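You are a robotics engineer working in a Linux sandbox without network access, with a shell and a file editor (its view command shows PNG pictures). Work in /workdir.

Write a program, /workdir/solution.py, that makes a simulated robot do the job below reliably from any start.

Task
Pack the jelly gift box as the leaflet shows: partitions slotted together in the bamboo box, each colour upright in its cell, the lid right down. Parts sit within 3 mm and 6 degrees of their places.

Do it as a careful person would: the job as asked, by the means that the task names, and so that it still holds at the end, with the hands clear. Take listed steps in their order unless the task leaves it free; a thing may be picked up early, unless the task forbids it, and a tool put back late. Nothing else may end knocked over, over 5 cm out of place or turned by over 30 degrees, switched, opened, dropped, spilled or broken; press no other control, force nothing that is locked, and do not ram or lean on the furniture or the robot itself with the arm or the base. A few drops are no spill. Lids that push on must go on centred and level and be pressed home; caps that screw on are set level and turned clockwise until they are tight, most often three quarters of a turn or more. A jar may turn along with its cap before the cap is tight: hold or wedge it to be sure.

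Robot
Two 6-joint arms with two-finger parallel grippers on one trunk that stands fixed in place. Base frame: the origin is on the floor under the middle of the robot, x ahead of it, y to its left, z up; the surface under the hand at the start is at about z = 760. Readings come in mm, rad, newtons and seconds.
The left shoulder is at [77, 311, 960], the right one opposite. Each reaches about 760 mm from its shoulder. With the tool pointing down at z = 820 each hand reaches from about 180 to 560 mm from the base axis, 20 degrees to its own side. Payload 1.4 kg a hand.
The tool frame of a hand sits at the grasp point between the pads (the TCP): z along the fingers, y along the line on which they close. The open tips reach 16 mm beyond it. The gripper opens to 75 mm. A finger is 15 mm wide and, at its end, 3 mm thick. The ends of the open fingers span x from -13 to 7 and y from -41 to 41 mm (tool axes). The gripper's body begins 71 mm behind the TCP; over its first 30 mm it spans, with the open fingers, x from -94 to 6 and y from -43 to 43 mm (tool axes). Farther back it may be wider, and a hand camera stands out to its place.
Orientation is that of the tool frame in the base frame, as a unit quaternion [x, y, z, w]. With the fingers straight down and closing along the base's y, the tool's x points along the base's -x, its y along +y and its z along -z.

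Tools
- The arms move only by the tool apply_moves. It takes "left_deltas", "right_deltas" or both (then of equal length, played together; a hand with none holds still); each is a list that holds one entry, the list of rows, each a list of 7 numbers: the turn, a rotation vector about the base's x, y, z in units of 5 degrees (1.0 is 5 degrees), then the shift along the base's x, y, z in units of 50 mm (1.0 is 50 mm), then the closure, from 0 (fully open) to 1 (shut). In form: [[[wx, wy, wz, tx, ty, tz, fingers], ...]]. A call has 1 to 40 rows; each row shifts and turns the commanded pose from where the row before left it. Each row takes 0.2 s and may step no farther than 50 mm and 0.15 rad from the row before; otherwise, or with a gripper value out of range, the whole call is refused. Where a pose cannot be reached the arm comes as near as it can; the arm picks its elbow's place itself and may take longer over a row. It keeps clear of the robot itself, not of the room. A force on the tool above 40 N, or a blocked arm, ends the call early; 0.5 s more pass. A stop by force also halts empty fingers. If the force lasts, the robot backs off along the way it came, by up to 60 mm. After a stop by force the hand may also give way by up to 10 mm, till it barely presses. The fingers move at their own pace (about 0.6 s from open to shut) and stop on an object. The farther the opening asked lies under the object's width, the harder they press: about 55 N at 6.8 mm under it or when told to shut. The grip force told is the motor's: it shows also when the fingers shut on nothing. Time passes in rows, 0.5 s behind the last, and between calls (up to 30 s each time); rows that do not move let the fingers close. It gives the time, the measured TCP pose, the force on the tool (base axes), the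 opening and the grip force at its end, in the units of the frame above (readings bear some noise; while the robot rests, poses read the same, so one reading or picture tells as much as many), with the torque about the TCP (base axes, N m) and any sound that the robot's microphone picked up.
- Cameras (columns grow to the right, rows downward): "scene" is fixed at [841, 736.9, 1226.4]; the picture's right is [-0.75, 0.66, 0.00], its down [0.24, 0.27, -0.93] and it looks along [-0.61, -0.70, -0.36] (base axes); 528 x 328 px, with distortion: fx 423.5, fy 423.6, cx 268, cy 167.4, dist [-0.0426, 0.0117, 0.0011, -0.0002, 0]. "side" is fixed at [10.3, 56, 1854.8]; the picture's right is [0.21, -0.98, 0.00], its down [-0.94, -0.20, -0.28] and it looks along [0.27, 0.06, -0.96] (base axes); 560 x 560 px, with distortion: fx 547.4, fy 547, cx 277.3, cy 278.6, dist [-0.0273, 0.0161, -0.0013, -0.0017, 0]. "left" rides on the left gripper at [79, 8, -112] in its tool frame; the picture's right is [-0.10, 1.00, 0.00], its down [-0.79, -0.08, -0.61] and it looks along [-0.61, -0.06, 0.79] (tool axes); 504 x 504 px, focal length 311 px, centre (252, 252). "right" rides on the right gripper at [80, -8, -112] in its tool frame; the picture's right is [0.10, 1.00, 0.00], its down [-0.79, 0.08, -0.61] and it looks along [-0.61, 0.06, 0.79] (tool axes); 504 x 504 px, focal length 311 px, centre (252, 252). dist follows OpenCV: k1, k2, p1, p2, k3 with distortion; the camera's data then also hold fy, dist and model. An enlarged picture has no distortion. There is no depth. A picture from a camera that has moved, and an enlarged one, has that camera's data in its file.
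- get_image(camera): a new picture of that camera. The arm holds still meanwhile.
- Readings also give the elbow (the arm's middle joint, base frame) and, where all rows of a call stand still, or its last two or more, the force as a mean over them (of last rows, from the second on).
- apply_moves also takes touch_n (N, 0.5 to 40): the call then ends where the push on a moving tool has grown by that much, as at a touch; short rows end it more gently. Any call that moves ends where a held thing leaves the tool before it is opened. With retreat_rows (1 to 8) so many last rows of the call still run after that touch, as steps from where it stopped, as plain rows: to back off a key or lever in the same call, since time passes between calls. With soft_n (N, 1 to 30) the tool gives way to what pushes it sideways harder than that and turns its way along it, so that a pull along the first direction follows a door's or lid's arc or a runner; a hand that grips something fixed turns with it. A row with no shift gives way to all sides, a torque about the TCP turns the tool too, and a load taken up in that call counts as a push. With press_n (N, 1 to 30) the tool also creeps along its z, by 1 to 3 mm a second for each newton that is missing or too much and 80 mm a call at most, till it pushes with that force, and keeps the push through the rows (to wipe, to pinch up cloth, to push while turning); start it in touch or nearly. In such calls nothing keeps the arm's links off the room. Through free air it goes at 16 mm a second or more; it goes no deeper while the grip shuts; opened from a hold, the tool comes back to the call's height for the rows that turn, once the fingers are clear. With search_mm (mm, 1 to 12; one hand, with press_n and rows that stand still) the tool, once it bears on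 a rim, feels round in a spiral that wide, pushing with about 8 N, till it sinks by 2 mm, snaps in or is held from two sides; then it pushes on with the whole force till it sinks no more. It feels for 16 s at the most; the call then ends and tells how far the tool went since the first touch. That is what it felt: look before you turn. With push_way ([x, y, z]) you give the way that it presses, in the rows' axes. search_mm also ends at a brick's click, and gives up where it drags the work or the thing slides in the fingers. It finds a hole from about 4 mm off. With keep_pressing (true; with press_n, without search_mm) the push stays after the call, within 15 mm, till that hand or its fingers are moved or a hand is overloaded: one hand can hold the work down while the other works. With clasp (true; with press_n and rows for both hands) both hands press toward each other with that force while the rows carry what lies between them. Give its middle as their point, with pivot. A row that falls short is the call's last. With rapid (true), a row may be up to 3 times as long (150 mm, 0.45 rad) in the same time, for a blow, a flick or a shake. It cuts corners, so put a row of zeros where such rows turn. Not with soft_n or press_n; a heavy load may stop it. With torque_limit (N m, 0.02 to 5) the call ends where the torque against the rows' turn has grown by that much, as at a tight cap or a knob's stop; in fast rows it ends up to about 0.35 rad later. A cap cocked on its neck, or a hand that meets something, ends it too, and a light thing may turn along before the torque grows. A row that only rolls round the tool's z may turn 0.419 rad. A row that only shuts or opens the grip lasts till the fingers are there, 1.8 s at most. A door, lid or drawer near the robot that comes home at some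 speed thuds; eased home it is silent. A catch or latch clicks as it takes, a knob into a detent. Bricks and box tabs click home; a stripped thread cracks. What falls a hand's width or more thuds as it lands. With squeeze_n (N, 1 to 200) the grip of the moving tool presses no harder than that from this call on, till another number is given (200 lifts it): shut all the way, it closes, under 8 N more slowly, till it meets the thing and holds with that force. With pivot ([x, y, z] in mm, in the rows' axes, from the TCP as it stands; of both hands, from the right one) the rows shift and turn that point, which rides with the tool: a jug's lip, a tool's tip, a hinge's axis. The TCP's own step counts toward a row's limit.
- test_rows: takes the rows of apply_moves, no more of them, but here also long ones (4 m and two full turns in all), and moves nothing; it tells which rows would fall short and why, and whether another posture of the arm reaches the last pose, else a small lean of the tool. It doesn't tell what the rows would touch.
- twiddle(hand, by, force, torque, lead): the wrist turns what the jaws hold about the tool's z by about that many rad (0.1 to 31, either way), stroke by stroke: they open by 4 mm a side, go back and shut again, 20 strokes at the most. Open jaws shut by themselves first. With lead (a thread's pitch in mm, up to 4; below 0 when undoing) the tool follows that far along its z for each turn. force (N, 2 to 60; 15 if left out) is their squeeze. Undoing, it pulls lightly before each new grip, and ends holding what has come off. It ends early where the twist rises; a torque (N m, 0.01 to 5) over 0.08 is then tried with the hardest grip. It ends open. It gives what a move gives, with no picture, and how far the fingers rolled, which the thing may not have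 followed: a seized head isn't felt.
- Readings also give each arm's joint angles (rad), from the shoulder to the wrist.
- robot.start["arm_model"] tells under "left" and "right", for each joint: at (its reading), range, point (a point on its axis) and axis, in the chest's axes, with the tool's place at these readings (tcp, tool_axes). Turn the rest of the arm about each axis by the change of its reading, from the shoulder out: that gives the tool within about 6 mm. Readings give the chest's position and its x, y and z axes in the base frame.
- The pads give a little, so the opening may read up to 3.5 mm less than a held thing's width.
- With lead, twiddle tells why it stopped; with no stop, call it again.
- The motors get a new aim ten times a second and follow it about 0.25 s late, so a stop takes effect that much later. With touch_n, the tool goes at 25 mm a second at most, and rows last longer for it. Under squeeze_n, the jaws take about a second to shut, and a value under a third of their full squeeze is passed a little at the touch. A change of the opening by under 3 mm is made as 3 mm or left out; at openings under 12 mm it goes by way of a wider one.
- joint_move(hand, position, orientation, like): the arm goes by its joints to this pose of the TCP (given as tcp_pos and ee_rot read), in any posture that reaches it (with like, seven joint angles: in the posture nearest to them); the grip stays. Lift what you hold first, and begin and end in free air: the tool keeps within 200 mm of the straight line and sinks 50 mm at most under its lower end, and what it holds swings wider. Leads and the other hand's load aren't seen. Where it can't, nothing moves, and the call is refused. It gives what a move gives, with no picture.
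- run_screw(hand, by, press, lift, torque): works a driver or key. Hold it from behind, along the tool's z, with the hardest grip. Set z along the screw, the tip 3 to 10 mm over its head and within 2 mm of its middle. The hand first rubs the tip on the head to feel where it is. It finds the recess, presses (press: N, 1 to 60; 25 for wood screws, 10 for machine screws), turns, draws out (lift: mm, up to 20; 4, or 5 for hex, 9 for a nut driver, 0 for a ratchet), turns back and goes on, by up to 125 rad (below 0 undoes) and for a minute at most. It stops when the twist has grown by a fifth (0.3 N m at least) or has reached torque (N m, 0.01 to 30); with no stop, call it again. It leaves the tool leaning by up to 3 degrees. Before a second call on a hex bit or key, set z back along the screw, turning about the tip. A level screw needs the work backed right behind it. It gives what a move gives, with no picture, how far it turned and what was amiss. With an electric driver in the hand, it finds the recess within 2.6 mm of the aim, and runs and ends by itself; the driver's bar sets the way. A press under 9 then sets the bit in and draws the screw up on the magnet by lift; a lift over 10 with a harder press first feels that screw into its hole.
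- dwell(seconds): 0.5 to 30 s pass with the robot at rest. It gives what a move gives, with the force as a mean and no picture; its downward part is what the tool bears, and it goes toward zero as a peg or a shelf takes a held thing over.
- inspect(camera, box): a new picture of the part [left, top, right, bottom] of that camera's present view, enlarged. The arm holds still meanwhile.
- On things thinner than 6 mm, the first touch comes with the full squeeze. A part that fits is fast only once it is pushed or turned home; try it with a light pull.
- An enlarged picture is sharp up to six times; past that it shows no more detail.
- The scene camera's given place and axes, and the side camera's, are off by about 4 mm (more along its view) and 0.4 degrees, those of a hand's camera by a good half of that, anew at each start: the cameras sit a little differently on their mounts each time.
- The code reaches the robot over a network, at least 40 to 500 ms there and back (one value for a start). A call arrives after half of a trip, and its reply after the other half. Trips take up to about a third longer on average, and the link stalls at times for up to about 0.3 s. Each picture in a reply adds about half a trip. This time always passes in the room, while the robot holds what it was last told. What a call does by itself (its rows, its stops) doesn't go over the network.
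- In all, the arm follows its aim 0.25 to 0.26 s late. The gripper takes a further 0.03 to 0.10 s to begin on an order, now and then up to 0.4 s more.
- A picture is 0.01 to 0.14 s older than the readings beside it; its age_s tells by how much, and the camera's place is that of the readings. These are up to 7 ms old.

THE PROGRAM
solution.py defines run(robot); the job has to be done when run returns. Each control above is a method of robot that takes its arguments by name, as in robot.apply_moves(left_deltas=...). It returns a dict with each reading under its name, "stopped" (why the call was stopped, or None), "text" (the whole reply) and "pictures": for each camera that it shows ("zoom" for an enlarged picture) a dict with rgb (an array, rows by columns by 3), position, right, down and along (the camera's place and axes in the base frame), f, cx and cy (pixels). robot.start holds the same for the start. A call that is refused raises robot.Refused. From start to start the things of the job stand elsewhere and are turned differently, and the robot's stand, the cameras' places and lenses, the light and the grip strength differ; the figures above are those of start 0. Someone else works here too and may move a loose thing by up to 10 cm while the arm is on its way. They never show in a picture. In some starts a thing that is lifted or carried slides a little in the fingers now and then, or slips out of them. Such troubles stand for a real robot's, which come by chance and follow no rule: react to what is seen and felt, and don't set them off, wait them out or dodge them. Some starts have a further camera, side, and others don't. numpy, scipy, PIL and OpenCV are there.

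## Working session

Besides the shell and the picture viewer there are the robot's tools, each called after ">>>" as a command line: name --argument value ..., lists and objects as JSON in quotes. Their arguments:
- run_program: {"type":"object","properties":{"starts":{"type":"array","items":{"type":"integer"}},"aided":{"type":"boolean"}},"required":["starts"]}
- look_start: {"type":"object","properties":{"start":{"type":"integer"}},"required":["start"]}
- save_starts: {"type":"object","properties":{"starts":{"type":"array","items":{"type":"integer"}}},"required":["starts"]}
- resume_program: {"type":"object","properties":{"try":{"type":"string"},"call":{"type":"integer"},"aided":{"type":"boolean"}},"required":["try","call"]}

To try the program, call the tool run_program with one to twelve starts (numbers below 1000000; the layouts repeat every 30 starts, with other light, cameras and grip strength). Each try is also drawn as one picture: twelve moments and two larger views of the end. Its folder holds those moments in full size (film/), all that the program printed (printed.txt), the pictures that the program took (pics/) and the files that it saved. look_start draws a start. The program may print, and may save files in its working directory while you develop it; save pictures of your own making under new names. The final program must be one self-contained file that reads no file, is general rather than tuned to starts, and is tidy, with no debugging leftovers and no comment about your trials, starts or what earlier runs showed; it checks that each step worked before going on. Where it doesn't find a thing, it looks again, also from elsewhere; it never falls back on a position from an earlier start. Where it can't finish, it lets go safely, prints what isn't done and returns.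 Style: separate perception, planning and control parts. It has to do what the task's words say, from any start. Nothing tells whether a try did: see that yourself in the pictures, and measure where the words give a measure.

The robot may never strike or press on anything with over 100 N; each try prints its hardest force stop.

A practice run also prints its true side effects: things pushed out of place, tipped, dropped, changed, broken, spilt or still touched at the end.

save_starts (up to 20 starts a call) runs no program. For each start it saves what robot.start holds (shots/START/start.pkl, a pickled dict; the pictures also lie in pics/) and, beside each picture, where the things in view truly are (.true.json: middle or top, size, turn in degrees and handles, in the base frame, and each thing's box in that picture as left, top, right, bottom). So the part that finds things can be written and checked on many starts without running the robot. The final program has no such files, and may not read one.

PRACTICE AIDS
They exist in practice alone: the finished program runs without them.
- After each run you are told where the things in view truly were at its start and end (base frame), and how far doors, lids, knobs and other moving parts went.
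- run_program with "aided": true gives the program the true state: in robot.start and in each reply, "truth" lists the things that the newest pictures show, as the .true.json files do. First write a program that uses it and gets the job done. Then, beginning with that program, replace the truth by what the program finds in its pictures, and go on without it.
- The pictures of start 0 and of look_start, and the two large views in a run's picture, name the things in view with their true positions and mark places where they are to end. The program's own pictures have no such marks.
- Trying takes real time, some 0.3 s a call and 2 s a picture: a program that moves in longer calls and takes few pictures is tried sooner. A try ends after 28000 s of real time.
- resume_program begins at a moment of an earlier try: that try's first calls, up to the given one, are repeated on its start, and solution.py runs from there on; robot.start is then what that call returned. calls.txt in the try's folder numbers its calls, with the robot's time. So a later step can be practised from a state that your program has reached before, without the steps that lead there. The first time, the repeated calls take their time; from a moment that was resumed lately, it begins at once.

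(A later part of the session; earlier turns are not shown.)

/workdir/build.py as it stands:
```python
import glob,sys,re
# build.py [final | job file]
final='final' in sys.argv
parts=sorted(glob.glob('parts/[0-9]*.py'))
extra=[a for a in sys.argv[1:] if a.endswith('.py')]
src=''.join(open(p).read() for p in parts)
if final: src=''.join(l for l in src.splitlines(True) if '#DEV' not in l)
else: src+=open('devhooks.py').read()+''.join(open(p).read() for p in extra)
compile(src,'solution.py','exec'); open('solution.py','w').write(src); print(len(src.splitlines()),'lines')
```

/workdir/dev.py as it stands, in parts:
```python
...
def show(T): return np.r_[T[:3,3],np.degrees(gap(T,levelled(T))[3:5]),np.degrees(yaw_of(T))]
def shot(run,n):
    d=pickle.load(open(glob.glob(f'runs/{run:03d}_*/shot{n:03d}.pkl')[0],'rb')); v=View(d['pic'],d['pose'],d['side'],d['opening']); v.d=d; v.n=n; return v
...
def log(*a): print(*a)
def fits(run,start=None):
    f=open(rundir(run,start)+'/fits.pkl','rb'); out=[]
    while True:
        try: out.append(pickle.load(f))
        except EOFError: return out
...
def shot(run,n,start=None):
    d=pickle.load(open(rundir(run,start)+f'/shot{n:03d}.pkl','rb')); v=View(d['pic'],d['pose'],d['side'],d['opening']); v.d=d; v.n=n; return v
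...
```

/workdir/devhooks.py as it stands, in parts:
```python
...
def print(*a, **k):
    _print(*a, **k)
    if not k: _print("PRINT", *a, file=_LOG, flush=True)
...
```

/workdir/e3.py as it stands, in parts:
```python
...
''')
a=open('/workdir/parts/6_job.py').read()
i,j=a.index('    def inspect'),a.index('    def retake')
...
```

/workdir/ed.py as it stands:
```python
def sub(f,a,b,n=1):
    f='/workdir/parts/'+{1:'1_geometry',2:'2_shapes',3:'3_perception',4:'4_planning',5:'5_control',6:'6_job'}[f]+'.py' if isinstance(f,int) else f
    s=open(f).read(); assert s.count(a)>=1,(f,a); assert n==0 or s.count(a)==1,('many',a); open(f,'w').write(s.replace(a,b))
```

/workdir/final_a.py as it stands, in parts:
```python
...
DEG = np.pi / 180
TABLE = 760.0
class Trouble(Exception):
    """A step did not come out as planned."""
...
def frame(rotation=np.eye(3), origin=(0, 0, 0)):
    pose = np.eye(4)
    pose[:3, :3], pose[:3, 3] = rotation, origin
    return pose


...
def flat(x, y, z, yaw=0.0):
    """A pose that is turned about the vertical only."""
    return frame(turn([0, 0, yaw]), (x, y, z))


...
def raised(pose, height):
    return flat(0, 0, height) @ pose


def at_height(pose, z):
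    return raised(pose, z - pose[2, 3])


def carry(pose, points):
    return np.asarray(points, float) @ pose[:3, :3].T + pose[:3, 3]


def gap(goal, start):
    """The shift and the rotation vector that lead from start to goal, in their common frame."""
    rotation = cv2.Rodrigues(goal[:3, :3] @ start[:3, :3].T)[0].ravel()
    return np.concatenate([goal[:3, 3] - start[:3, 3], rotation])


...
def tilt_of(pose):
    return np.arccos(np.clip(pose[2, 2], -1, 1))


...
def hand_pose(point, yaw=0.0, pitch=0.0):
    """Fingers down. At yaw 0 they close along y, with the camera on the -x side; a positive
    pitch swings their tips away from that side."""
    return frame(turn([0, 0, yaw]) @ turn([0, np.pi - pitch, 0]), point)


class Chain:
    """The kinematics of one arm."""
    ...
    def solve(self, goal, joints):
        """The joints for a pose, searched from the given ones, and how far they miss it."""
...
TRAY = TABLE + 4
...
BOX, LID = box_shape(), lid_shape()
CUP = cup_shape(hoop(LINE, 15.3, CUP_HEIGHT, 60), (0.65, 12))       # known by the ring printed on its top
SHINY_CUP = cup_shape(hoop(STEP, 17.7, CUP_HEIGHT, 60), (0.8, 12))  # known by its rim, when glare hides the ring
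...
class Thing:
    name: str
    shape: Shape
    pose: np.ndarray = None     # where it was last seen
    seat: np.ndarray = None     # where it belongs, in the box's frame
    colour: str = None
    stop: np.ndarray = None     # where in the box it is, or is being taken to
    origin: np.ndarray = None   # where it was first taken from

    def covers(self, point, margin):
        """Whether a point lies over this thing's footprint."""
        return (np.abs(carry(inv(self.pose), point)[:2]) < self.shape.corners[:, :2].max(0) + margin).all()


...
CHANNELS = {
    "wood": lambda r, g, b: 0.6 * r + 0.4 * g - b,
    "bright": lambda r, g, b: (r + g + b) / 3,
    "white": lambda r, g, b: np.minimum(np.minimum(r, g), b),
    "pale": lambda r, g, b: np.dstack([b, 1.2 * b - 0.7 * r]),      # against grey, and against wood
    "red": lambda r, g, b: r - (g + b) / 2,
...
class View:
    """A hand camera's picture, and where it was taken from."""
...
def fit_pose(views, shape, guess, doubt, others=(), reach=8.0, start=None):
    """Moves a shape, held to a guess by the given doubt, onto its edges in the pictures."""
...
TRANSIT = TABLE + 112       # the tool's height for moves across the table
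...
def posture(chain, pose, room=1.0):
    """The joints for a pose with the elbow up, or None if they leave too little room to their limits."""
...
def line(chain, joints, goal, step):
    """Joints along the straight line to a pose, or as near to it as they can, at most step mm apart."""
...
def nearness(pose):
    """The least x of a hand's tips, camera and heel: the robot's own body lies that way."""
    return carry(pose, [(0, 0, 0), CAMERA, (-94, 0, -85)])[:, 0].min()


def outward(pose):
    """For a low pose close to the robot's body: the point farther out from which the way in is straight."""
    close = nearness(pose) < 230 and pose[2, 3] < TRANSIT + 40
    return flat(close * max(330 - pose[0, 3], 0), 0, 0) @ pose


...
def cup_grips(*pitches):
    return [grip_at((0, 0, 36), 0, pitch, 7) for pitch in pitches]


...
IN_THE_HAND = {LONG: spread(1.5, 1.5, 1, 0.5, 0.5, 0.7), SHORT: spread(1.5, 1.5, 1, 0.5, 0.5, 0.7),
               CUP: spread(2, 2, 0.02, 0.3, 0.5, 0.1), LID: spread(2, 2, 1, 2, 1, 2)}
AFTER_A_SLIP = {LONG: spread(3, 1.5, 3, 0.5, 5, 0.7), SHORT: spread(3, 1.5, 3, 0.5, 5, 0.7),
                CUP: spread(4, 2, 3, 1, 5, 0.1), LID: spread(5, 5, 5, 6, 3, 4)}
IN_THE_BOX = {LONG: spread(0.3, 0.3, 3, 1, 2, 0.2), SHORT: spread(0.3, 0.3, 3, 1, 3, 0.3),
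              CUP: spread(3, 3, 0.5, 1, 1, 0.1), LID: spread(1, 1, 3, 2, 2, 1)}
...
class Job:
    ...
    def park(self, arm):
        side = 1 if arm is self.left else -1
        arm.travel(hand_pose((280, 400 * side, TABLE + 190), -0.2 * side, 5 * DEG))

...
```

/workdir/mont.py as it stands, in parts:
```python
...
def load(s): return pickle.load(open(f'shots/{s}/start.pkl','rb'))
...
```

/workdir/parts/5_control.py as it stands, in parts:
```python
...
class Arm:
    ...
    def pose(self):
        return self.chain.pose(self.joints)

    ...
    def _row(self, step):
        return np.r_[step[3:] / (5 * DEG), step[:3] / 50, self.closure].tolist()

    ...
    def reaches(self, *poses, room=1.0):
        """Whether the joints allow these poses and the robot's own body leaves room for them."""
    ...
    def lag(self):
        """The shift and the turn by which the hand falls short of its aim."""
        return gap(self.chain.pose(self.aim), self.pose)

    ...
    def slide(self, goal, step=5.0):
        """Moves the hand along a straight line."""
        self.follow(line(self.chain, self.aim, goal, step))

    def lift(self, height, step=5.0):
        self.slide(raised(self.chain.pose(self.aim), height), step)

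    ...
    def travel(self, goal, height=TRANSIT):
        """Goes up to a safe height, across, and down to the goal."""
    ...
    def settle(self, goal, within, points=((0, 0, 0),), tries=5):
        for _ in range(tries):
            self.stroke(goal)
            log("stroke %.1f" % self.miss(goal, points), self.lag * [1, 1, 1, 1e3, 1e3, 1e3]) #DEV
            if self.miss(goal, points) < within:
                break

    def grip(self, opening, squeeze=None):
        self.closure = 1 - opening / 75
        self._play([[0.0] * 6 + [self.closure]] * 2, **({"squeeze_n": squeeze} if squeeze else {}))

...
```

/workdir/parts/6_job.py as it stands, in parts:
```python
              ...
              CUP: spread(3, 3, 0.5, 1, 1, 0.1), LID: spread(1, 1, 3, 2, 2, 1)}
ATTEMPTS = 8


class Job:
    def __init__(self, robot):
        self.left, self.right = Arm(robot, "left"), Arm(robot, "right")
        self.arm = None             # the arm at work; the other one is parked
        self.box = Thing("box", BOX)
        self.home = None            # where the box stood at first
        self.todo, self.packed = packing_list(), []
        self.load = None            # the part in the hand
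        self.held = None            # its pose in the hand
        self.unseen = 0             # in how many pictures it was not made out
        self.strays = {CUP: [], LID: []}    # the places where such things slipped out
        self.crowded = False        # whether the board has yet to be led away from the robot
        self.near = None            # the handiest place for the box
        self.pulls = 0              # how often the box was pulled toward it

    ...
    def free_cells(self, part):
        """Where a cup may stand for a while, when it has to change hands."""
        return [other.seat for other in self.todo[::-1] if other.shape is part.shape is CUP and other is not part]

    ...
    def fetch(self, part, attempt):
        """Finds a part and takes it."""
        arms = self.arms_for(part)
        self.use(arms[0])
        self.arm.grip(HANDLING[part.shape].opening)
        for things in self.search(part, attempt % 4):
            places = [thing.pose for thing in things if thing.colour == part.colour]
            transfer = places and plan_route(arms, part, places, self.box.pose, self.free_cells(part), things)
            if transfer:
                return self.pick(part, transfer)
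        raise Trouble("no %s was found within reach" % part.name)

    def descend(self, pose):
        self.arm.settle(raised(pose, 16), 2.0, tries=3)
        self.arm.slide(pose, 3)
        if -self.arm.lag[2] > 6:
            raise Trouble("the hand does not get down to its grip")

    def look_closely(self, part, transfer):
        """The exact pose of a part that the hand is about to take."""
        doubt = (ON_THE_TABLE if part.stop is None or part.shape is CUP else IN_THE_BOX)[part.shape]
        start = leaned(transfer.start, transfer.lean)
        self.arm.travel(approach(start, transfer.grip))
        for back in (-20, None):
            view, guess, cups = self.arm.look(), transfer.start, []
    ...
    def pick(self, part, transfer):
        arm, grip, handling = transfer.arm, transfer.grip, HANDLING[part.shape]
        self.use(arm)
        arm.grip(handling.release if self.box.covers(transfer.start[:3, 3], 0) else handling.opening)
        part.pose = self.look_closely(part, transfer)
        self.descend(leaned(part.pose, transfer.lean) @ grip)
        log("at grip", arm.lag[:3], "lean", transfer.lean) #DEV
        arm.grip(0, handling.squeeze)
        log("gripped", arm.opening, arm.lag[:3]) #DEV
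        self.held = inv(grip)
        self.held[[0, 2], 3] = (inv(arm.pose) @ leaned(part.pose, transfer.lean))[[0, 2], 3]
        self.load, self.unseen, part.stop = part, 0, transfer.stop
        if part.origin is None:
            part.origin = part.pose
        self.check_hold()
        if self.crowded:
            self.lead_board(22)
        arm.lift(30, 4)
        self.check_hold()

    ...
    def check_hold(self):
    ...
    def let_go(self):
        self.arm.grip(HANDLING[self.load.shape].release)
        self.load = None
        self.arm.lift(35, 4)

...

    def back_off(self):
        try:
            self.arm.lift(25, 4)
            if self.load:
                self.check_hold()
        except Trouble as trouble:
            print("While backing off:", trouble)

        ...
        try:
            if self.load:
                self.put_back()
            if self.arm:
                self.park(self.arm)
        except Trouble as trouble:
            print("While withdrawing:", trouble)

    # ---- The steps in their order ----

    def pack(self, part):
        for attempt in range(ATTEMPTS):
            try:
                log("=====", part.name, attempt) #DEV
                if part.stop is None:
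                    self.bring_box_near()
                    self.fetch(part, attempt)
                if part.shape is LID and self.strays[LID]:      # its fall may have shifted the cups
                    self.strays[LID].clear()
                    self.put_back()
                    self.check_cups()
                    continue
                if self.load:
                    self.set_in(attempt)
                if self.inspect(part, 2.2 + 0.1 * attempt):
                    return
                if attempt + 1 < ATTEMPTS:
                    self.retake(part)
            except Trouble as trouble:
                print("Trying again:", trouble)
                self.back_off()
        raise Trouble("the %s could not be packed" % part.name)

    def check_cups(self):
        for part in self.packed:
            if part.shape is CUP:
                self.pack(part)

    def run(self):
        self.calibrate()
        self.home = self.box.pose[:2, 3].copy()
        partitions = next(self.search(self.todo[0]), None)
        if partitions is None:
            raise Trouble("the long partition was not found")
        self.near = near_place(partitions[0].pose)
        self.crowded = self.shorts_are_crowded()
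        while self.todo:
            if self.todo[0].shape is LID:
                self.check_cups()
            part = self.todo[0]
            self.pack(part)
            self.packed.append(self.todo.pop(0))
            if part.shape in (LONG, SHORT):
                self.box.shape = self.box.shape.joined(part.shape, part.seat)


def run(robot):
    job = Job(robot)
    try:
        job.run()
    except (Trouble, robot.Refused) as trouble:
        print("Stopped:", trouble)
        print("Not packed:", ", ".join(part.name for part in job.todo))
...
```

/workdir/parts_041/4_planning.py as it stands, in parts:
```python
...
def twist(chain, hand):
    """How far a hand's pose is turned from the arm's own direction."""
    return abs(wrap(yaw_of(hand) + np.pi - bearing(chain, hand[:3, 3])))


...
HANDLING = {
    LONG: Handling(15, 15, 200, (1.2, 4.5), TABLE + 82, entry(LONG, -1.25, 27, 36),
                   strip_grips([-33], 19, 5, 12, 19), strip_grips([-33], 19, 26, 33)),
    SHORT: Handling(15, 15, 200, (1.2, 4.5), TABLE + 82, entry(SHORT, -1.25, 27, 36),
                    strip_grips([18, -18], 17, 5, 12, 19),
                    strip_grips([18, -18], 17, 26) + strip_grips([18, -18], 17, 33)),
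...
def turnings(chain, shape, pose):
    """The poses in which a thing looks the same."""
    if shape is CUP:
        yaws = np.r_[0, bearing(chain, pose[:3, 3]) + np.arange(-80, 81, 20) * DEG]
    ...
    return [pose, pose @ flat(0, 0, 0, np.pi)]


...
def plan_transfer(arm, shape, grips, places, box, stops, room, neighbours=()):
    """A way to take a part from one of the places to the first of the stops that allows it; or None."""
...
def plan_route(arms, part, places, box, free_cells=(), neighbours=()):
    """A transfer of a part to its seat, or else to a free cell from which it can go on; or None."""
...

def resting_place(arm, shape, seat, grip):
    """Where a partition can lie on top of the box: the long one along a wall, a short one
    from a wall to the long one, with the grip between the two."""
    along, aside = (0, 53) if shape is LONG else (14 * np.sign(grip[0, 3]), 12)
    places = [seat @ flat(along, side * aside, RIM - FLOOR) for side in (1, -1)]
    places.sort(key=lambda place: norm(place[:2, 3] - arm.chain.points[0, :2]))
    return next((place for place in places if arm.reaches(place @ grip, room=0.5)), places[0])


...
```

```bash
cd /workdir && cat > w4.py <<'EOF'
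from dev import *
import os
# collect lid-in-hand shots
if not os.path.exists('/tmp/lids.pkl'):
    out=[]
    for d in sorted(glob.glob('runs/03[1-6]_*')+glob.glob('runs/04[13]_*')):
        run,st=int(d[5:8]),int(d.split('start')[1])
        if not os.path.exists(d+'/fits.pkl'): continue
        F=fits(run,st); seen=set()
        for f in F:
            if f[1]=='LID' and f[0] not in seen:
                seen.add(f[0]); v=shot(run,f[0],st)
                T=[t for t in v.d['truth'] or [] if t['name']=='clear lid']; B=[t for t in v.d['truth'] or [] if t['name']=='bamboo box']
                bx=[g for g in F if g[0]==f[0] and g[1]=='BOX' and g[4]>.6]
                if T and B and bx and norm(f[3][:2,3]-bx[-1][2][:2,3])<30:
                    out.append(dict(run=run,st=st,n=f[0],d=v.d,guess=f[3],true=T[0],boxerr=carry(bx[-1][2],[0,0,13.5])-B[0]['centre'],held=v.d['opening']<60))
    pickle.dump(out,open('/tmp/lids.pkl','wb'))
out=pickle.load(open('/tmp/lids.pkl','rb')); print(len(out),sum(o['held'] for o in out))
OPT={'old':lambda r,g,b:r-(g+b)/2,
     'a':lambda r,g,b:np.maximum(r-g-np.maximum(g-b,0),0),
     'b':lambda r,g,b:np.maximum(r-g-0.7*np.maximum(g-b,0),-10),
     'c':lambda r,g,b:np.maximum(r-g-np.maximum(g-b,0),0)*160/(r+60),
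     'd':lambda r,g,b:np.clip(r-g-np.maximum(g-b,0),0,None)*110/(g+70),
     }
for name,fn in OPT.items():
    CHANNELS['red']=fn
    for held in (True,False):
        E=[];S=[];who=[]
        for o in out:
            if o['held']!=held: continue
            d=o['d']; v=View(d['pic'],d['pose'],d['side'],d['opening'])
            best=None
            for doubt,reach in ((IN_THE_HAND[LID],8),(AFTER_A_SLIP[LID],24)) if held else ((IN_THE_BOX[LID],12),):
                f=fit_pose([v],LID,o['guess'],doubt,(),reach)
                if f.support>.5 and f.count>=20: break
            e=carry(f.pose,[0,0,33.5])-o['true']['centre']-o['boxerr']; e=f.pose[:3,:3].T@e
            if (f.pose[:3,1]@(f.pose[:3,3]-v.pose[:3,3]))<0: e[:2]*=-1
            E.append(e);S.append(f.support);who.append((o['run'],o['st'],o['n']))
        E=np.array(E);S=np.array(S); bad=np.argsort(-norm(E,axis=1))[:4]
        print(name,held,'mean',E.mean(0),'sd',E.std(0),'max',np.abs(E).max(0),'support',np.percentile(S,[0,5,25,50]),[(who[i],round(float(norm(E[i])),1),round(float(S[i]),2)) for i in bad])
EOF
python w4.py
```

```text
182 130
old True mean [ 0.25 -0.22 -0.11] sd [0.62 1.42 1.77] max [1.72 9.67 6.56] support [0.52 0.58 0.71 0.81] [((43, 26, 156), 11.4, 0.73), ((43, 26, 155), 11.3, 0.83), ((43, 26, 154), 7.8, 0.59), ((35, 48, 149), 6.4, 0.55)]
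old False mean [ 0.1  -0.47  0.4 ] sd [0.48 0.74 0.77] max [1.18 2.03 2.03] support [0.36 0.54 0.64 0.72] [((35, 48, 151), 2.3, 0.84), ((36, 62, 153), 2.2, 0.86), ((31, 35, 145), 2.2, 0.65), ((41, 78, 144), 2.1, 0.72)]
a True mean [ 0.23  0.07 -0.23] sd [0.61 1.17 1.88] max [1.71 9.17 8.66] support [0.51 0.63 0.77 0.98] [((43, 26, 156), 10.8, 0.61), ((43, 26, 154), 8.7, 0.54), ((43, 26, 155), 8.0, 0.51), ((35, 48, 150), 6.5, 0.54)]
a False mean [0.04 0.47 0.31] sd [0.47 0.51 0.75] max [1.06 1.78 2.19] support [0.59 0.72 0.8  0.87] [((36, 62, 153), 3.0, 0.92), ((41, 95, 174), 1.9, 0.97), ((31, 35, 145), 1.8, 0.88), ((34, 42, 128), 1.7, 0.87)]
b True mean [ 0.24  0.01 -0.2 ] sd [0.62 1.16 1.85] max [1.71 9.1  8.67] support [0.51 0.62 0.78 0.99] [((43, 26, 156), 10.7, 0.61), ((43, 26, 154), 8.7, 0.56), ((43, 26, 155), 8.0, 0.51), ((35, 48, 150), 6.5, 0.54)]
b False mean [0.05 0.26 0.32] sd [0.47 0.58 0.76] max [1.1  1.68 2.17] support [0.62 0.69 0.79 0.85] [((36, 62, 153), 2.9, 0.92), ((31, 35, 145), 2.0, 0.76), ((41, 95, 174), 1.8, 0.99), ((41, 78, 144), 1.7, 0.92)]
c True mean [ 0.18  0.01 -0.16] sd [0.6  1.16 1.87] max [1.68 9.06 8.64] support [0.51 0.64 0.78 0.97] [((43, 26, 156), 10.7, 0.56), ((43, 26, 154), 8.6, 0.55), ((43, 26, 155), 8.0, 0.51), ((35, 48, 149), 6.4, 0.54)]
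c False mean [0.13 0.34 0.84] sd [0.54 0.53 1.  ] max [1.29 1.77 2.89] support [0.53 0.6  0.66 0.71] [((36, 62, 153), 3.1, 0.78), ((31, 35, 145), 3.1, 0.64), ((41, 95, 174), 2.7, 0.68), ((34, 15, 157), 2.6, 0.61)]
d True mean [ 0.24  0.35 -0.68] sd [0.8  1.04 1.73] max [2.44 9.6  8.72] support [0.51 0.62 0.74 0.86] [((43, 26, 156), 11.2, 0.54), ((43, 26, 154), 8.7, 0.51), ((35, 48, 149), 6.5, 0.51), ((36, 67, 157), 6.4, 0.53)]
d False mean [ 0.04  0.76 -0.05] sd [0.5  0.56 1.18] max [1.18 2.11 2.94] support [0.47 0.58 0.64 0.74] [((36, 62, 153), 3.8, 0.81), ((41, 78, 144), 2.6, 0.65), ((31, 35, 145), 2.5, 0.59), ((34, 15, 157), 2.4, 0.53)]
```

```bash
cd /workdir && cat > w5.py <<'EOF'
from dev import *
out=pickle.load(open('/tmp/lids.pkl','rb'))
CHANNELS['red']=lambda r,g,b:np.maximum(r-g-np.maximum(g-b,0),0)
rows=[]
for o in out:
    if not o['held']: continue
    d=o['d']; v=View(d['pic'],d['pose'],d['side'],d['opening']); R=[]
    for doubt,reach in ((IN_THE_HAND[LID],8),(AFTER_A_SLIP[LID],24),(AFTER_A_SLIP[LID],48)):
        f=fit_pose([v],LID,o['guess'],doubt,(),reach)
        e=carry(f.pose,[0,0,33.5])-o['true']['centre']-o['boxerr']; e=f.pose[:3,:3].T@e
        if (f.pose[:3,1]@(f.pose[:3,3]-v.pose[:3,3]))<0: e[:2]*=-1
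        R.append((f.support,f.count,e,np.degrees(tilt_of(f.pose))-o['true']['tilt'],f.pose))
    rows.append((o,R,v))
for o,R,v in rows:
    if R[0][0]<.85 or norm(R[0][2])>3.5: print(o['run'],o['st'],o['n'],'%.0f'%o['d']['opening'],' | '.join('%.2f %3d %s %.0f'%(s,c,e.round(1),t) for s,c,e,t,_ in R))
pickle.dump([(o['run'],o['st'],o['n'],R) for o,R,v in rows],open('/tmp/lr.pkl','wb'))
EOF
python w5.py
```

```text
31 35 142 20 0.63  38 [ 0.7  0.6 -0.8] -0 | 0.63  38 [ 0.7  0.6 -0.7] 0 | 0.62  37 [ 0.7  0.6 -0.7] 0
31 35 143 20 0.60  36 [ 1.7  0.3 -1. ] -1 | 0.60  36 [ 1.7  0.2 -1. ] -0 | 0.60  36 [ 1.7  0.3 -1. ] -1
31 35 144 20 0.65  39 [ 1.1  0.5 -0.6] -1 | 0.65  39 [ 1.   0.5 -0.6] -1 | 0.65  39 [ 1.1  0.5 -0.6] -1
32 31 115 47 0.84  64 [ 0.5 -0.2  0.9] -2 | 0.95  75 [ 0.4  0.3 -0.4] -1 | 0.78  60 [ 0.4  7.8 -1.5] -4
34 15 155 20 0.74  56 [ 1.3  0.5 -0.9] -1 | 0.77  63 [ 1.2  0.8 -0.8] -1 | 0.76  62 [ 1.2  0.8 -0.8] -1
34 15 156 20 0.72  55 [ 1.4  0.4 -0.9] 0 | 0.74  61 [ 1.3  0.7 -0.8] 0 | 0.74  61 [ 1.3  0.7 -0.8] 0
34 42 126 20 0.72  55 [ 0.9 -0.1 -1.3] -1 | 0.72  55 [ 0.8 -0.1 -1.3] -1 | 0.72  55 [ 0.8 -0.1 -1.3] -1
34 42 127 20 0.74  56 [ 1.1 -0.  -1.3] 0 | 0.75  57 [ 1.  -0.1 -1.3] 0 | 0.75  57 [ 1.  -0.1 -1.3] 0
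35 45 151 20 0.71  55 [ 0.3 -0.  -1.3] 0 | 0.71  55 [ 0.3  0.  -1.3] 0 | 0.73  56 [ 0.3  0.  -1.3] 0
35 45 152 20 0.68  52 [ 0.2  0.3 -1.1] 0 | 0.68  52 [ 0.1  0.2 -1.1] 0 | 0.68  52 [ 0.1  0.2 -1.1] 0
35 45 153 20 0.68  52 [-0.1  0.7 -0.9] -1 | 0.69  53 [-0.1  0.7 -0.9] -1 | 0.69  53 [-0.1  0.6 -0.9] -1
35 48 149 47 0.52  36 [0.9 0.1 6.3] 0 | 0.99  69 [ 0.8 -0.  -0.2] 1 | 1.00  70 [ 0.8 -0.  -0.2] 1
35 48 150 47 0.54  37 [ 0.8 -2.7  5.8] 1 | 1.00  70 [ 0.7 -0.4 -0.5] 0 | 1.00  70 [ 0.7 -0.4 -0.5] 0
36 61 119 47 0.66  49 [-0.3  0.8  0.4] -0 | 0.80  61 [-0.2 -0.4 -1.7] 2 | 0.82  62 [-0.3 -0.4 -1.7] 2
36 61 120 47 0.77  57 [-0.3  0.8 -0.3] -1 | 0.75  56 [-0.4  0.2 -1.7] 1 | 0.75  56 [-0.4  0.2 -1.7] 1
36 62 155 47 1.00  78 [-0.3  0.9 -3.6] -1 | 1.00  74 [-0.3  0.9 -3.6] -0 | 1.00  74 [-0.3  0.9 -3.6] -0
36 67 157 47 0.66  46 [-0.6 -1.8  5.7] 1 | 1.00  73 [-0.8 -0.4  0.2] 1 | 1.00  73 [-0.8 -0.4  0.1] 0
36 67 158 47 0.66  47 [ 0.1 -1.5  5.2] -1 | 1.00  73 [-0.1 -0.1 -0.3] -1 | 1.00  73 [-0.1 -0.1 -0.3] -1
36 67 159 47 0.68  48 [-0.8 -1.3  5. ] 0 | 1.00  73 [-1.   0.1 -0.3] -1 | 1.00  73 [-1.   0.1 -0.4] -1
36 68 130 47 0.69  48 [-0.8 -0.4  4.6] -0 | 0.97  69 [-1.1  0.5 -0.3] -0 | 0.97  69 [-1.1  0.5 -0.3] -0
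36 68 131 47 0.72  49 [-0.1  0.6  3.1] -4 | 0.97  69 [-0.2  0.7 -0.5] -0 | 0.97  69 [-0.2  0.7 -0.5] -0
36 68 132 47 0.72  49 [-1.  -0.2  3.2] -3 | 0.99  70 [-1.1 -0.2 -0.5] -0 | 0.99  70 [-1.1 -0.2 -0.5] -0
41 105 135 20 0.71  51 [ 1.5 -0.9 -1. ] -1 | 0.70  51 [ 1.6 -0.8 -1. ] -1 | 0.71  52 [ 1.6 -0.8 -1. ] -1
41 105 136 20 0.71  52 [ 1.3 -0.  -1.2] 0 | 0.71  52 [ 1.3  0.2 -1.2] 0 | 0.71  52 [ 1.3  0.2 -1.2] 0
41 72 136 20 0.75  56 [ 0.9  0.6 -1.6] -0 | 0.75  57 [ 0.9  0.4 -1.6] 0 | 0.75  56 [ 0.9  0.4 -1.7] 0
41 72 137 20 0.72  54 [ 1.7  0.7 -0.8] 0 | 0.72  54 [ 1.6  0.6 -0.7] 0 | 0.72  54 [ 1.6  0.6 -0.7] 0
41 72 138 20 0.73  54 [ 1.3  0.5 -1.2] 0 | 0.72  54 [ 1.2  0.6 -1.2] 0 | 0.72  54 [ 1.2  0.6 -1.2] 0
41 75 140 20 0.77  60 [ 0.2  0.1 -0.3] -0 | 0.76  59 [ 0.3  0.2 -0.3] -0 | 0.76  59 [ 0.3  0.2 -0.3] -0
41 75 141 20 0.74  58 [ 0.7  0.5 -0.5] -0 | 0.74  58 [ 0.6  0.5 -0.5] -0 | 0.74  58 [ 0.7  0.5 -0.5] -0
41 75 142 20 0.74  58 [ 0.4  0.4 -1.1] 1 | 0.73  58 [ 0.4  0.4 -1.1] 1 | 0.73  58 [ 0.4  0.4 -1.2] 1
41 75 143 20 0.75  59 [ 0.2  0.5 -0.9] 0 | 0.75  59 [ 0.1  0.6 -0.9] 0 | 0.75  59 [ 0.2  0.5 -0.9] 0
41 95 172 20 0.65  39 [ 0.6  0.2 -1.3] -0 | 0.65  39 [ 0.6  0.1 -1.3] 0 | 0.65  39 [ 0.7  0.1 -1.3] 0
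41 95 173 20 0.63  38 [ 1.1 -0.3 -0.5] -0 | 0.63  38 [ 1.1 -0.3 -0.5] -0 | 0.63  38 [ 1.1 -0.3 -0.5] -0
43 26 154 46 0.54  40 [-0.1 -0.3  8.7] -1 | 0.99  74 [-0.   0.5 -1.4] -1 | 0.97  73 [-0.   0.6 -1.4] -1
43 26 155 46 0.51  38 [-0.7 -6.3  4.9] -2 | 1.00  76 [-0.6  0.8 -0.4] -0 | 1.00  76 [-0.6  0.7 -0.4] -0
43 26 156 46 0.61  42 [-0.7 -9.2  5.6] -5 | 0.96  73 [-0.6  0.8 -0.4] 1 | 0.97  76 [-0.6  0.9 -0.4] 1
```

```bash
cd /workdir && python - <<'EOF'
import pickle,numpy as np
R=pickle.load(open('/tmp/lr.pkl','rb'))
E=np.array([r[3][1][2] for r in R]); S=np.array([r[3][1][0] for r in R]); T=np.array([r[3][1][3] for r in R])
print(E.mean(0),E.std(0),np.abs(E).max(0),S.min(),np.abs(T).max(),T.std())
for i in np.argsort(-np.linalg.norm(E,axis=1))[:6]: print(R[i][:3],E[i].round(1),S[i],R[i][3][0][2].round(1))
EOF
cat > x2.py <<'EOF'

def run(robot):
    job=Job(robot); arm=job.left
    job.park(job.right); job.park(arm); arm.grip(54)
    def text(arm,*stops):
        stops=[arm.command]+list(stops)
        rows=[arm._row(gap(e,s)) for s,e in zip(stops,stops[1:])]
        r=robot.test_rows(**{arm.side+"_deltas":[rows]}); return r["text"],[k for k in r if k!="text"]
    for x,a in ((160,-40),(160,0),(230,0)):
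        p=flat(x,140,TRAY,a*DEG)@cup_grips(-35)[0]
        print(x,a,text(arm,outward(at_height(p,TRANSIT)),outward(p),p))
    p=flat(195,268,TRAY,76*DEG)@cup_grips(30)[0]
    print(text(job.right,outward(at_height(p,TRANSIT)),at_height(p,TRANSIT),p,outward(p)))
    print(text(job.right,flat(60,0,0)@at_height(p,TRANSIT),at_height(p,TRANSIT),p))
    p=flat(230,268,TRAY,0)@cup_grips(0)[0]
    print(text(arm,p))
    print(text(arm,flat(600,0,0)@p,p,flat(-70,0,0)@p,p))
    q=flat(330,268,TRAY+80,100*DEG)@cup_grips(0)[0]; q2=flat(330,268,TRAY+80,-100*DEG)@cup_grips(0)[0]
    print(text(arm,q,q2,flat(-10,0,0)@q2))
EOF
python build.py x2.py
```

```text
[ 0.20361357  0.2578917  -1.09024328] [0.62411918 0.84732257 0.67851703] [1.72007863 8.08704164 3.61220475] 0.6 3.8197174968481287 0.6955646467679262
(32, 31, 116) [-0.1  8.1 -1.8] 0.7721518987341772 [-0.   0.4  0.9]
(36, 62, 155) [-0.3  0.9 -3.6] 1.0 [-0.3  0.9 -3.6]
(36, 62, 156) [-1.2  0.6 -2.7] 1.0 [-1.2  0.6 -2.7]
(36, 62, 151) [-0.2  1.2 -2.7] 1.0 [-0.1  1.4 -2.1]
(35, 43, 144) [ 0.1  1.2 -2.5] 0.9876543209876543 [ 0.2  1.6 -1.2]
(32, 33, 135) [ 0.2  0.4 -2.6] 0.9078947368421053 [ 0.3  0.6 -1.6]
1706 lines
```

>>> run_program --starts '[53]' --aided true

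```text
start 53: the program ran to its end; ended at 11 s after 11 calls; force stops 0; side effects: none; picture: runs/045_start53/film.png
truly, at the start (base frame, mm): bamboo box middle [347.0, -49.0, 773.0], turned -86.0 degrees; jelly cup middle [190.0, 271.0, 783.0], turned 77.0 degrees; jelly cup middle [200.0, 209.0, 783.0], turned -54.0 degrees; jelly cup middle [196.0, 142.0, 783.0], turned -14.0 degrees; jelly cup middle [271.0, 271.0, 783.0], turned 26.0 degrees; jelly cup middle [262.0, 137.0, 783.0], turned 106.0 degrees; jelly cup middle [345.0, 260.0, 783.0], turned -39.0 degrees; jelly cup middle [334.0, 200.0, 783.0], turned -174.0 degrees; jelly cup middle [329.0, 133.0, 783.0], turned -134.0 degrees; long partition middle [285.0, -312.0, 777.0], turned -90.0 degrees; short partition middle [183.0, -312.0, 777.0], turned -90.0 degrees; short partition middle [217.0, -312.0, 777.0], turned -90.0 degrees; short partition middle [251.0, -312.0, 777.0], turned -90.0 degrees; clear lid middle [390.0, -312.0, 799.0], turned -90.0 degrees; partition board middle [312.0, -312.0, 767.0], turned -90.0 degrees; blue jelly cup middle [267.0, 204.0, 783.0], turned 66.0 degrees
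truly, at the end (base frame, mm): bamboo box middle [347.0, -49.0, 773.0], turned -86.0 degrees; jelly cup middle [190.0, 271.0, 783.0], turned 77.0 degrees; jelly cup middle [200.0, 209.0, 783.0], turned -54.0 degrees; jelly cup middle [196.0, 142.0, 783.0], turned -14.0 degrees; jelly cup middle [271.0, 271.0, 783.0], turned 26.0 degrees; jelly cup middle [262.0, 137.0, 783.0], turned 106.0 degrees; jelly cup middle [345.0, 260.0, 783.0], turned -39.0 degrees; jelly cup middle [334.0, 200.0, 783.0], turned -174.0 degrees; jelly cup middle [329.0, 133.0, 783.0], turned -134.0 degrees; long partition middle [285.0, -312.0, 777.0], turned -90.0 degrees; short partition middle [183.0, -312.0, 777.0], turned -90.0 degrees; short partition middle [217.0, -312.0, 777.0], turned -90.0 degrees; short partition middle [251.0, -312.0, 777.0], turned -90.0 degrees; clear lid middle [390.0, -312.0, 799.0], turned -90.0 degrees; partition board middle [312.0, -312.0, 767.0], turned -90.0 degrees; blue jelly cup middle [267.0, 204.0, 783.0], turned 66.0 degrees
160 -40 ('left hand would fall short: row 1, 2, 3 (row 1: joint 4 at its end (1 is at the shoulder); short by 34.0 mm and 0.105 rad; no clear posture reaches the last pose from here)', ['stopped', 'left hand would fall short', 'truth', 'pictures'])
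160 0 ('left hand would fall short: row 1, 3 (row 1: joint 4 at its end (1 is at the shoulder); short by 19.0 mm and 0.052 rad; no clear posture reaches the last pose from here)', ['stopped', 'left hand would fall short', 'truth', 'pictures'])
230 0 ('every row is in reach', ['stopped', 'every row is in reach', 'truth', 'pictures'])
("right hand would fall short: row 1, 2, 3, 4 (row 1: the arm can't take that pose from this posture; short by 37.0 mm and 0.07 rad; no clear posture reaches the last pose from here; it does with the tool turned by [0.262, -0.07, 0.0] rad about the base axes)", ['stopped', 'right hand would fall short', 'truth', 'pictures'])
("right hand would fall short: row 2, 3 (row 2: the arm would meet the robot's body; short by 8.0 mm and 0.0 rad; no clear posture reaches the last pose from here)", ['stopped', 'right hand would fall short', 'truth', 'pictures'])
('every row is in reach', ['stopped', 'every row is in reach', 'truth', 'pictures'])
('left hand would fall short: row 1, 2, 3, 4 (row 1: joint 4 at its end (1 is at the shoulder); short by 309.0 mm and 0.105 rad; another posture of the arm reaches the last pose)', ['stopped', 'left hand would fall short', 'truth', 'pictures'])
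('left hand would fall short: row 2, 3 (row 2: joint 6 at its end (1 is at the shoulder); short by 2.0 mm and 2.461 rad; another posture of the arm reaches the last pose)', ['stopped', 'left hand would fall short', 'truth', 'pictures'])
```

```bash
cd /workdir && cp -r parts parts_042 && python - <<'EOF'
from ed import sub
# --- solver: a joint at its limit is left out
sub(1,'''        """The joints for a pose, searched from the given ones, and how far they miss it."""''',
      '''        """The joints for a pose, or for the nearest in reach, and how far they miss it."""''')
sub(1,'''            step = np.linalg.solve(slope @ slope.T + (0.01 + 2 * miss) * np.eye(6), slope @ error)
''','''            for _ in range(3):
                step = np.linalg.solve(slope @ slope.T + (0.01 + 2 * miss) * np.eye(6), slope @ error)
                stuck = ((joints <= self.limits[:, 0]) & (step < 0)) | ((joints >= self.limits[:, 1]) & (step > 0))
                if not stuck.any():
                    break
                slope[stuck] = 0
''')
sub(1,'from dataclasses import dataclass\n','import re\nfrom dataclasses import dataclass\n')
# --- lid
sub(3,'''    "red": lambda r, g, b: r - (g + b) / 2,
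''','''    "red": lambda r, g, b: np.maximum(r - g - np.maximum(g - b, 0), 0),     # wood and orange are not red
''')
sub(3,'''    for look in (CUP, SHINY_CUP) if shape is CUP else (shape,):
''','''    if shape is LID:        # its ribbon's long edges would also bear out a pose that is off along them
        doubts = sorted(doubts, key=lambda option: -fit_pose([view], LID, guess, option[0], (), option[1]).support)
    for look in (CUP, SHINY_CUP) if shape is CUP else (shape,):
''')
# --- gates within reach
sub(4,'''def outward(pose):
    """For a low pose close to the robot's body: the point farther out from which the way in is straight."""
    close = nearness(pose) < 230 and pose[2, 3] < TRANSIT + 40
    return flat(close * max(330 - pose[0, 3], 0), 0, 0) @ pose
''','''def outward(chain, pose):
    """For a low pose close to the robot's body: the point farther out from which the way in is straight."""
    close = nearness(pose) < 230 and pose[2, 3] < TRANSIT + 40
    gates = (flat(shift, 0, 0) @ pose for shift in np.arange(close * (330 - pose[0, 3]), 0, -15))
    return next((gate for gate in gates if posture(chain, gate, room=0.7) is not None), pose)
''')
sub(5,'''        stops = [margin @ self.chain.pose(joints - self.errors[:6]) for joints in postures]
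        stops = [self.command, outward(stops[0])] + stops + [outward(stops[-1])]
        rows = [self._row(gap(end, start)) for start, end in zip(stops, stops[1:])]
        return "body" not in self.robot.test_rows(**{self.side + "_deltas": [rows]})["text"]
''','''        way_in, way_out = (posture(self.chain, outward(self.chain, poses[end]), min(room, 0.7)) for end in (0, -1))
        way = [(self.aim + way_in) / 2, way_in] + postures + [way_out]
        stops = [self.command] + [margin @ self.chain.pose(joints - self.errors[:6]) for joints in way]
        rows = [self._row(gap(end, start)) for start, end in zip(stops, stops[1:])]
        verdict = self.robot.test_rows(**{self.side + "_deltas": [rows]})["text"]
        if "short" in verdict: log("      test", self.side, len(poses), show(poses[-1]), verdict[27:100]) #DEV
        return all(int(short_row) < 3 for short_row in re.findall(r"\\d+", verdict.split("(")[0]))
''')
sub(5,'outward(here), 25)','outward(self.chain, here), 25)')
sub(5,'outward(above), 25)','outward(self.chain, above), 25)')
EOF
python w3.py 2>&1 | tail -3; python - <<'EOF'
from dev import *
s0=pickle.load(open('shots/0/start.pkl','rb'))
ch=Chain(s0,'right')
goal=shot(43,97,23).d['tool']; above=at_height(goal,max(TRANSIT,goal[2,3]))
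end=posture(ch,above,0.3)
for j in line(ch,end,flat(133,0,0)@above,25): print(ch.pose(j)[:3,3], j)
print(outward(ch,above)[:3,3])
# feasibility old vs new
import importlib,types
old=types.ModuleType('old'); sys.modules['old']=old; exec(open('final_a.py').read(),old.__dict__)
co=old.Chain(s0,'right'); rng=np.random.default_rng(0); c=np.zeros((2,2),int); t=[0,0]
for i in range(1500):
    p=hand_pose((rng.uniform(150,620),rng.uniform(-550,300),rng.uniform(790,1000)),rng.uniform(-2.5,2.5),rng.uniform(-.5,.7))
    t0=time.time(); a=old.posture(co,p); t1=time.time(); b=posture(ch,p); t[0]+=t1-t0; t[1]+=time.time()-t1
    c[int(a is not None),int(b is not None)]+=1
    if a is not None and b is not None and np.abs(a-b).max()>.01: print('differs',a,b)
print(c,t)
EOF
```

```text
    for j in line(ch,end,outward(above),25): print(ch.pose(j)[:3,3], j)
                         ~~~~~~~^^^^^^^
TypeError: outward() missing 1 required positional argument: 'pose'
[218.71 247.67 872.  ] [ 1.29  0.96  0.89  0.77  1.56 -0.03]
[240.88 247.67 872.  ] [ 1.25  1.    0.81  0.81  1.54 -0.07]
[263.05 247.67 872.  ] [ 1.21  1.06  0.7   0.86  1.52 -0.1 ]
[285.22 247.67 872.  ] [ 1.17  1.15  0.53  0.95  1.5  -0.13]
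[305.95 244.67 871.06] [ 1.13  1.16  0.52  0.93  1.48 -0.16]
[326.27 241.42 870.04] [ 1.1   1.16  0.52  0.9   1.47 -0.19]
[270.   247.67 872.  ]
[[886   0]
 [  0 614]] [15.210386276245117, 16.65445351600647]
```

```bash
cd /workdir && python - <<'EOF'
from ed import sub
sub(4,'''def resting_place(arm, shape, seat, grip):''','''def plan_shift(arm, part, places, vacant, neighbours):
    """A way to move a cup that is too close to the robot's body to a vacant place, with the hand
    leaning away from the body. Gives the transfer and that place, or None."""
    for place in vacant:
        if all(norm(place[:2, 3] - other.pose[:2, 3]) > 55 for other in neighbours):
            stop = [inv(part.seat) @ part.seat]
    return None


def resting_place(arm, shape, seat, grip):''')
EOF
cp parts_042/4_planning.py /tmp/4old.py; python - <<'EOF'
from ed import sub
s=open('/workdir/parts/4_planning.py').read()
a=s.index('def plan_shift'); b=s.index('def resting_place')
s=s[:a]+'''def plan_shift(arm, places, vacant, neighbours):
    """A transfer of a cup that stands close to the robot's body to a vacant place on the tray, with
    the hand leaning away from the body; or None. Its stop is given in the base frame."""
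    clear = [place for place in vacant if all(norm(place[:2, 3] - cup.pose[:2, 3]) > 55 for cup in neighbours)]
    clear.sort(key=lambda place: -place[0, 3])
    return plan_transfer(arm, CUP, cup_grips(-15, -25), places, np.eye(4), clear, 1.0, neighbours)


def way_down(arm, shape, place, grips):
    """The hand's pose for setting a part down at a place, by the first of the grips that reaches; or None."""
    for grip in grips:
        for option in sorted(turnings(arm.chain, shape, place), key=lambda option: twist(arm.chain, option @ grip)):
            if arm.reaches(at_height(option, HANDLING[shape].carry_height) @ grip, option @ grip, room=0.35):
                return option @ grip
    return None


'''+s[b:]
open('/workdir/parts/4_planning.py','w').write(s)

sub(6,'''        self.held = None            # its pose in the hand
        self.unseen = 0             # in how many pictures it was not made out
''','''        self.grip = None            # the hand's pose on it, as planned
        self.held = None            # its pose in the hand, as seen
        self.unseen = 0             # in how many pictures it was not made out
        self.setbacks = 0           # how often a step failed since it was taken
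        self.put_off = []           # the cups that were left till later
''')
sub(6,'''            transfer = places and plan_route(arms, part, places, self.box.pose, self.free_cells(part), things)
            if transfer:
                return self.pick(part, transfer)
        raise Trouble("no %s was found within reach" % part.name)
''','''            transfer = places and plan_route(arms, part, places, self.box.pose, self.free_cells(part), things)
            if transfer:
                return self.pick(part, transfer)
            if places and part.shape is CUP:
                self.draw_out(part, places, things)
        raise Trouble("no %s was found within reach" % part.name)

    def draw_out(self, cup, places, neighbours):
        """Moves a cup that is hard to get at to a place that another cup has left, if it can."""
        vacant = [part.origin for part in self.packed if part.shape is CUP]
        transfer = plan_shift(self.arm, places, vacant, neighbours)
        log("EVENT draw out", transfer and (show(transfer.start), show(transfer.grip), show(transfer.stop))) #DEV
        if transfer:
            cup.origin, transfer.stop = transfer.stop, cup.seat
            self.pick(cup, transfer)
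            self.put_back()
''')
sub(6,'''        self.held = inv(grip)
''','''        self.grip, self.held = grip, inv(grip)
''')
sub(6,'''        self.load, self.unseen, part.stop = part, 0, transfer.stop
''','''        self.load, self.unseen, self.setbacks, part.stop = part, 0, 0, transfer.stop
''')
s=open('/workdir/parts/6_job.py').read()
a=s.index('    def back_off(self):'); b=s.index('    # ---- The steps in their order')
s=s[:a]+'''    # ---- Giving way ----

    def back_off(self):
        self.arm.lift(25, 4)
        if self.load:
            self.check_hold()

    def put_back(self):
        """Sets the load down at its origin."""
        arm, part = self.arm, self.load
        hand = way_down(arm, part.shape, part.origin, (inv(self.held), self.grip))
        if hand is None:
            raise Trouble("the %s cannot be put back" % part.name)
        hand = raised(hand, part.origin[2, 3] - carry(hand @ self.held, part.shape.corners)[:, 2].min())
        above = raised(hand, HANDLING[part.shape].carry_height - part.origin[2, 3])
        arm.travel(above, above[2, 3])
        arm.settle(raised(hand, 16), 1.5)
        arm.slide(raised(hand, -2), 2)
        part.stop = None
        self.let_go()

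    def set_down(self):
        """Lowers the load where it is, until something bears it, and lets go."""
        for _ in range(int((self.arm.pose @ self.held)[2, 3] - TABLE) // 6 + 2):
            self.arm.lift(-6, 3)
            if -self.arm.lag[2] > 6:
                break
        self.let_go()

    def withdraw(self):
        """Leaves the hands empty and clear of the work."""
        for way in (self.put_back, self.set_down):
            if self.load:
                if_possible(way)
        if self.arm:
            if_possible(lambda: self.park(self.arm))

'''+s[b:]
open('/workdir/parts/6_job.py','w').write(s)
sub(6,'''ATTEMPTS = 8

''','''ATTEMPTS = 8


def if_possible(step):
    try:
        step()
    except Trouble as trouble:
        print("Going on, although", trouble)

''')
sub(6,'''                log("=====", part.name, attempt) #DEV
''','''                log("=====", part.name, attempt) #DEV
                if self.load and self.setbacks == 2 and part.shape in (CUP, LID):       # a new grip may do better
                    self.put_back()
''')
sub(6,'''                print("Trying again:", trouble)
                self.back_off()
''','''                print("Trying again:", trouble)
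                self.setbacks += 1
                if_possible(self.back_off)
''')
sub(6,'''            if self.todo[0].shape is LID:
                self.check_cups()
            part = self.todo[0]
            self.pack(part)
            self.packed.append(self.todo.pop(0))
''','''            part = self.todo[0]
            if part.shape is LID:
                self.check_cups()
            try:
                self.pack(part)
            except Trouble:
                if part.shape is not CUP or part.stop is not None or part in self.put_off:
                    raise
                self.put_off.append(part)           # the cups in its way will have gone by then
                self.todo.insert(-1, self.todo.pop(0))
                continue
            self.packed.append(self.todo.pop(0))
''')
sub(2,'''    origin: np.ndarray = None   # where it was first taken from''','''    origin: np.ndarray = None   # where it can be put back: mostly where it was first taken from''')
EOF
python build.py; grep -n "origin" parts/6_job.py
```

```text
1756 lines
205:        vacant = [part.origin for part in self.packed if part.shape is CUP]
209:            cup.origin, transfer.stop = transfer.stop, cup.seat
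249:        if part.origin is None:
250:            part.origin = part.pose
276:        self.load.origin = arm.pose @ self.held
448:        """Sets the load down at its origin."""
450:        hand = way_down(arm, part.shape, part.origin, (inv(self.held), self.grip))
453:        hand = raised(hand, part.origin[2, 3] - carry(hand @ self.held, part.shape.corners)[:, 2].min())
454:        above = raised(hand, HANDLING[part.shape].carry_height - part.origin[2, 3])
```

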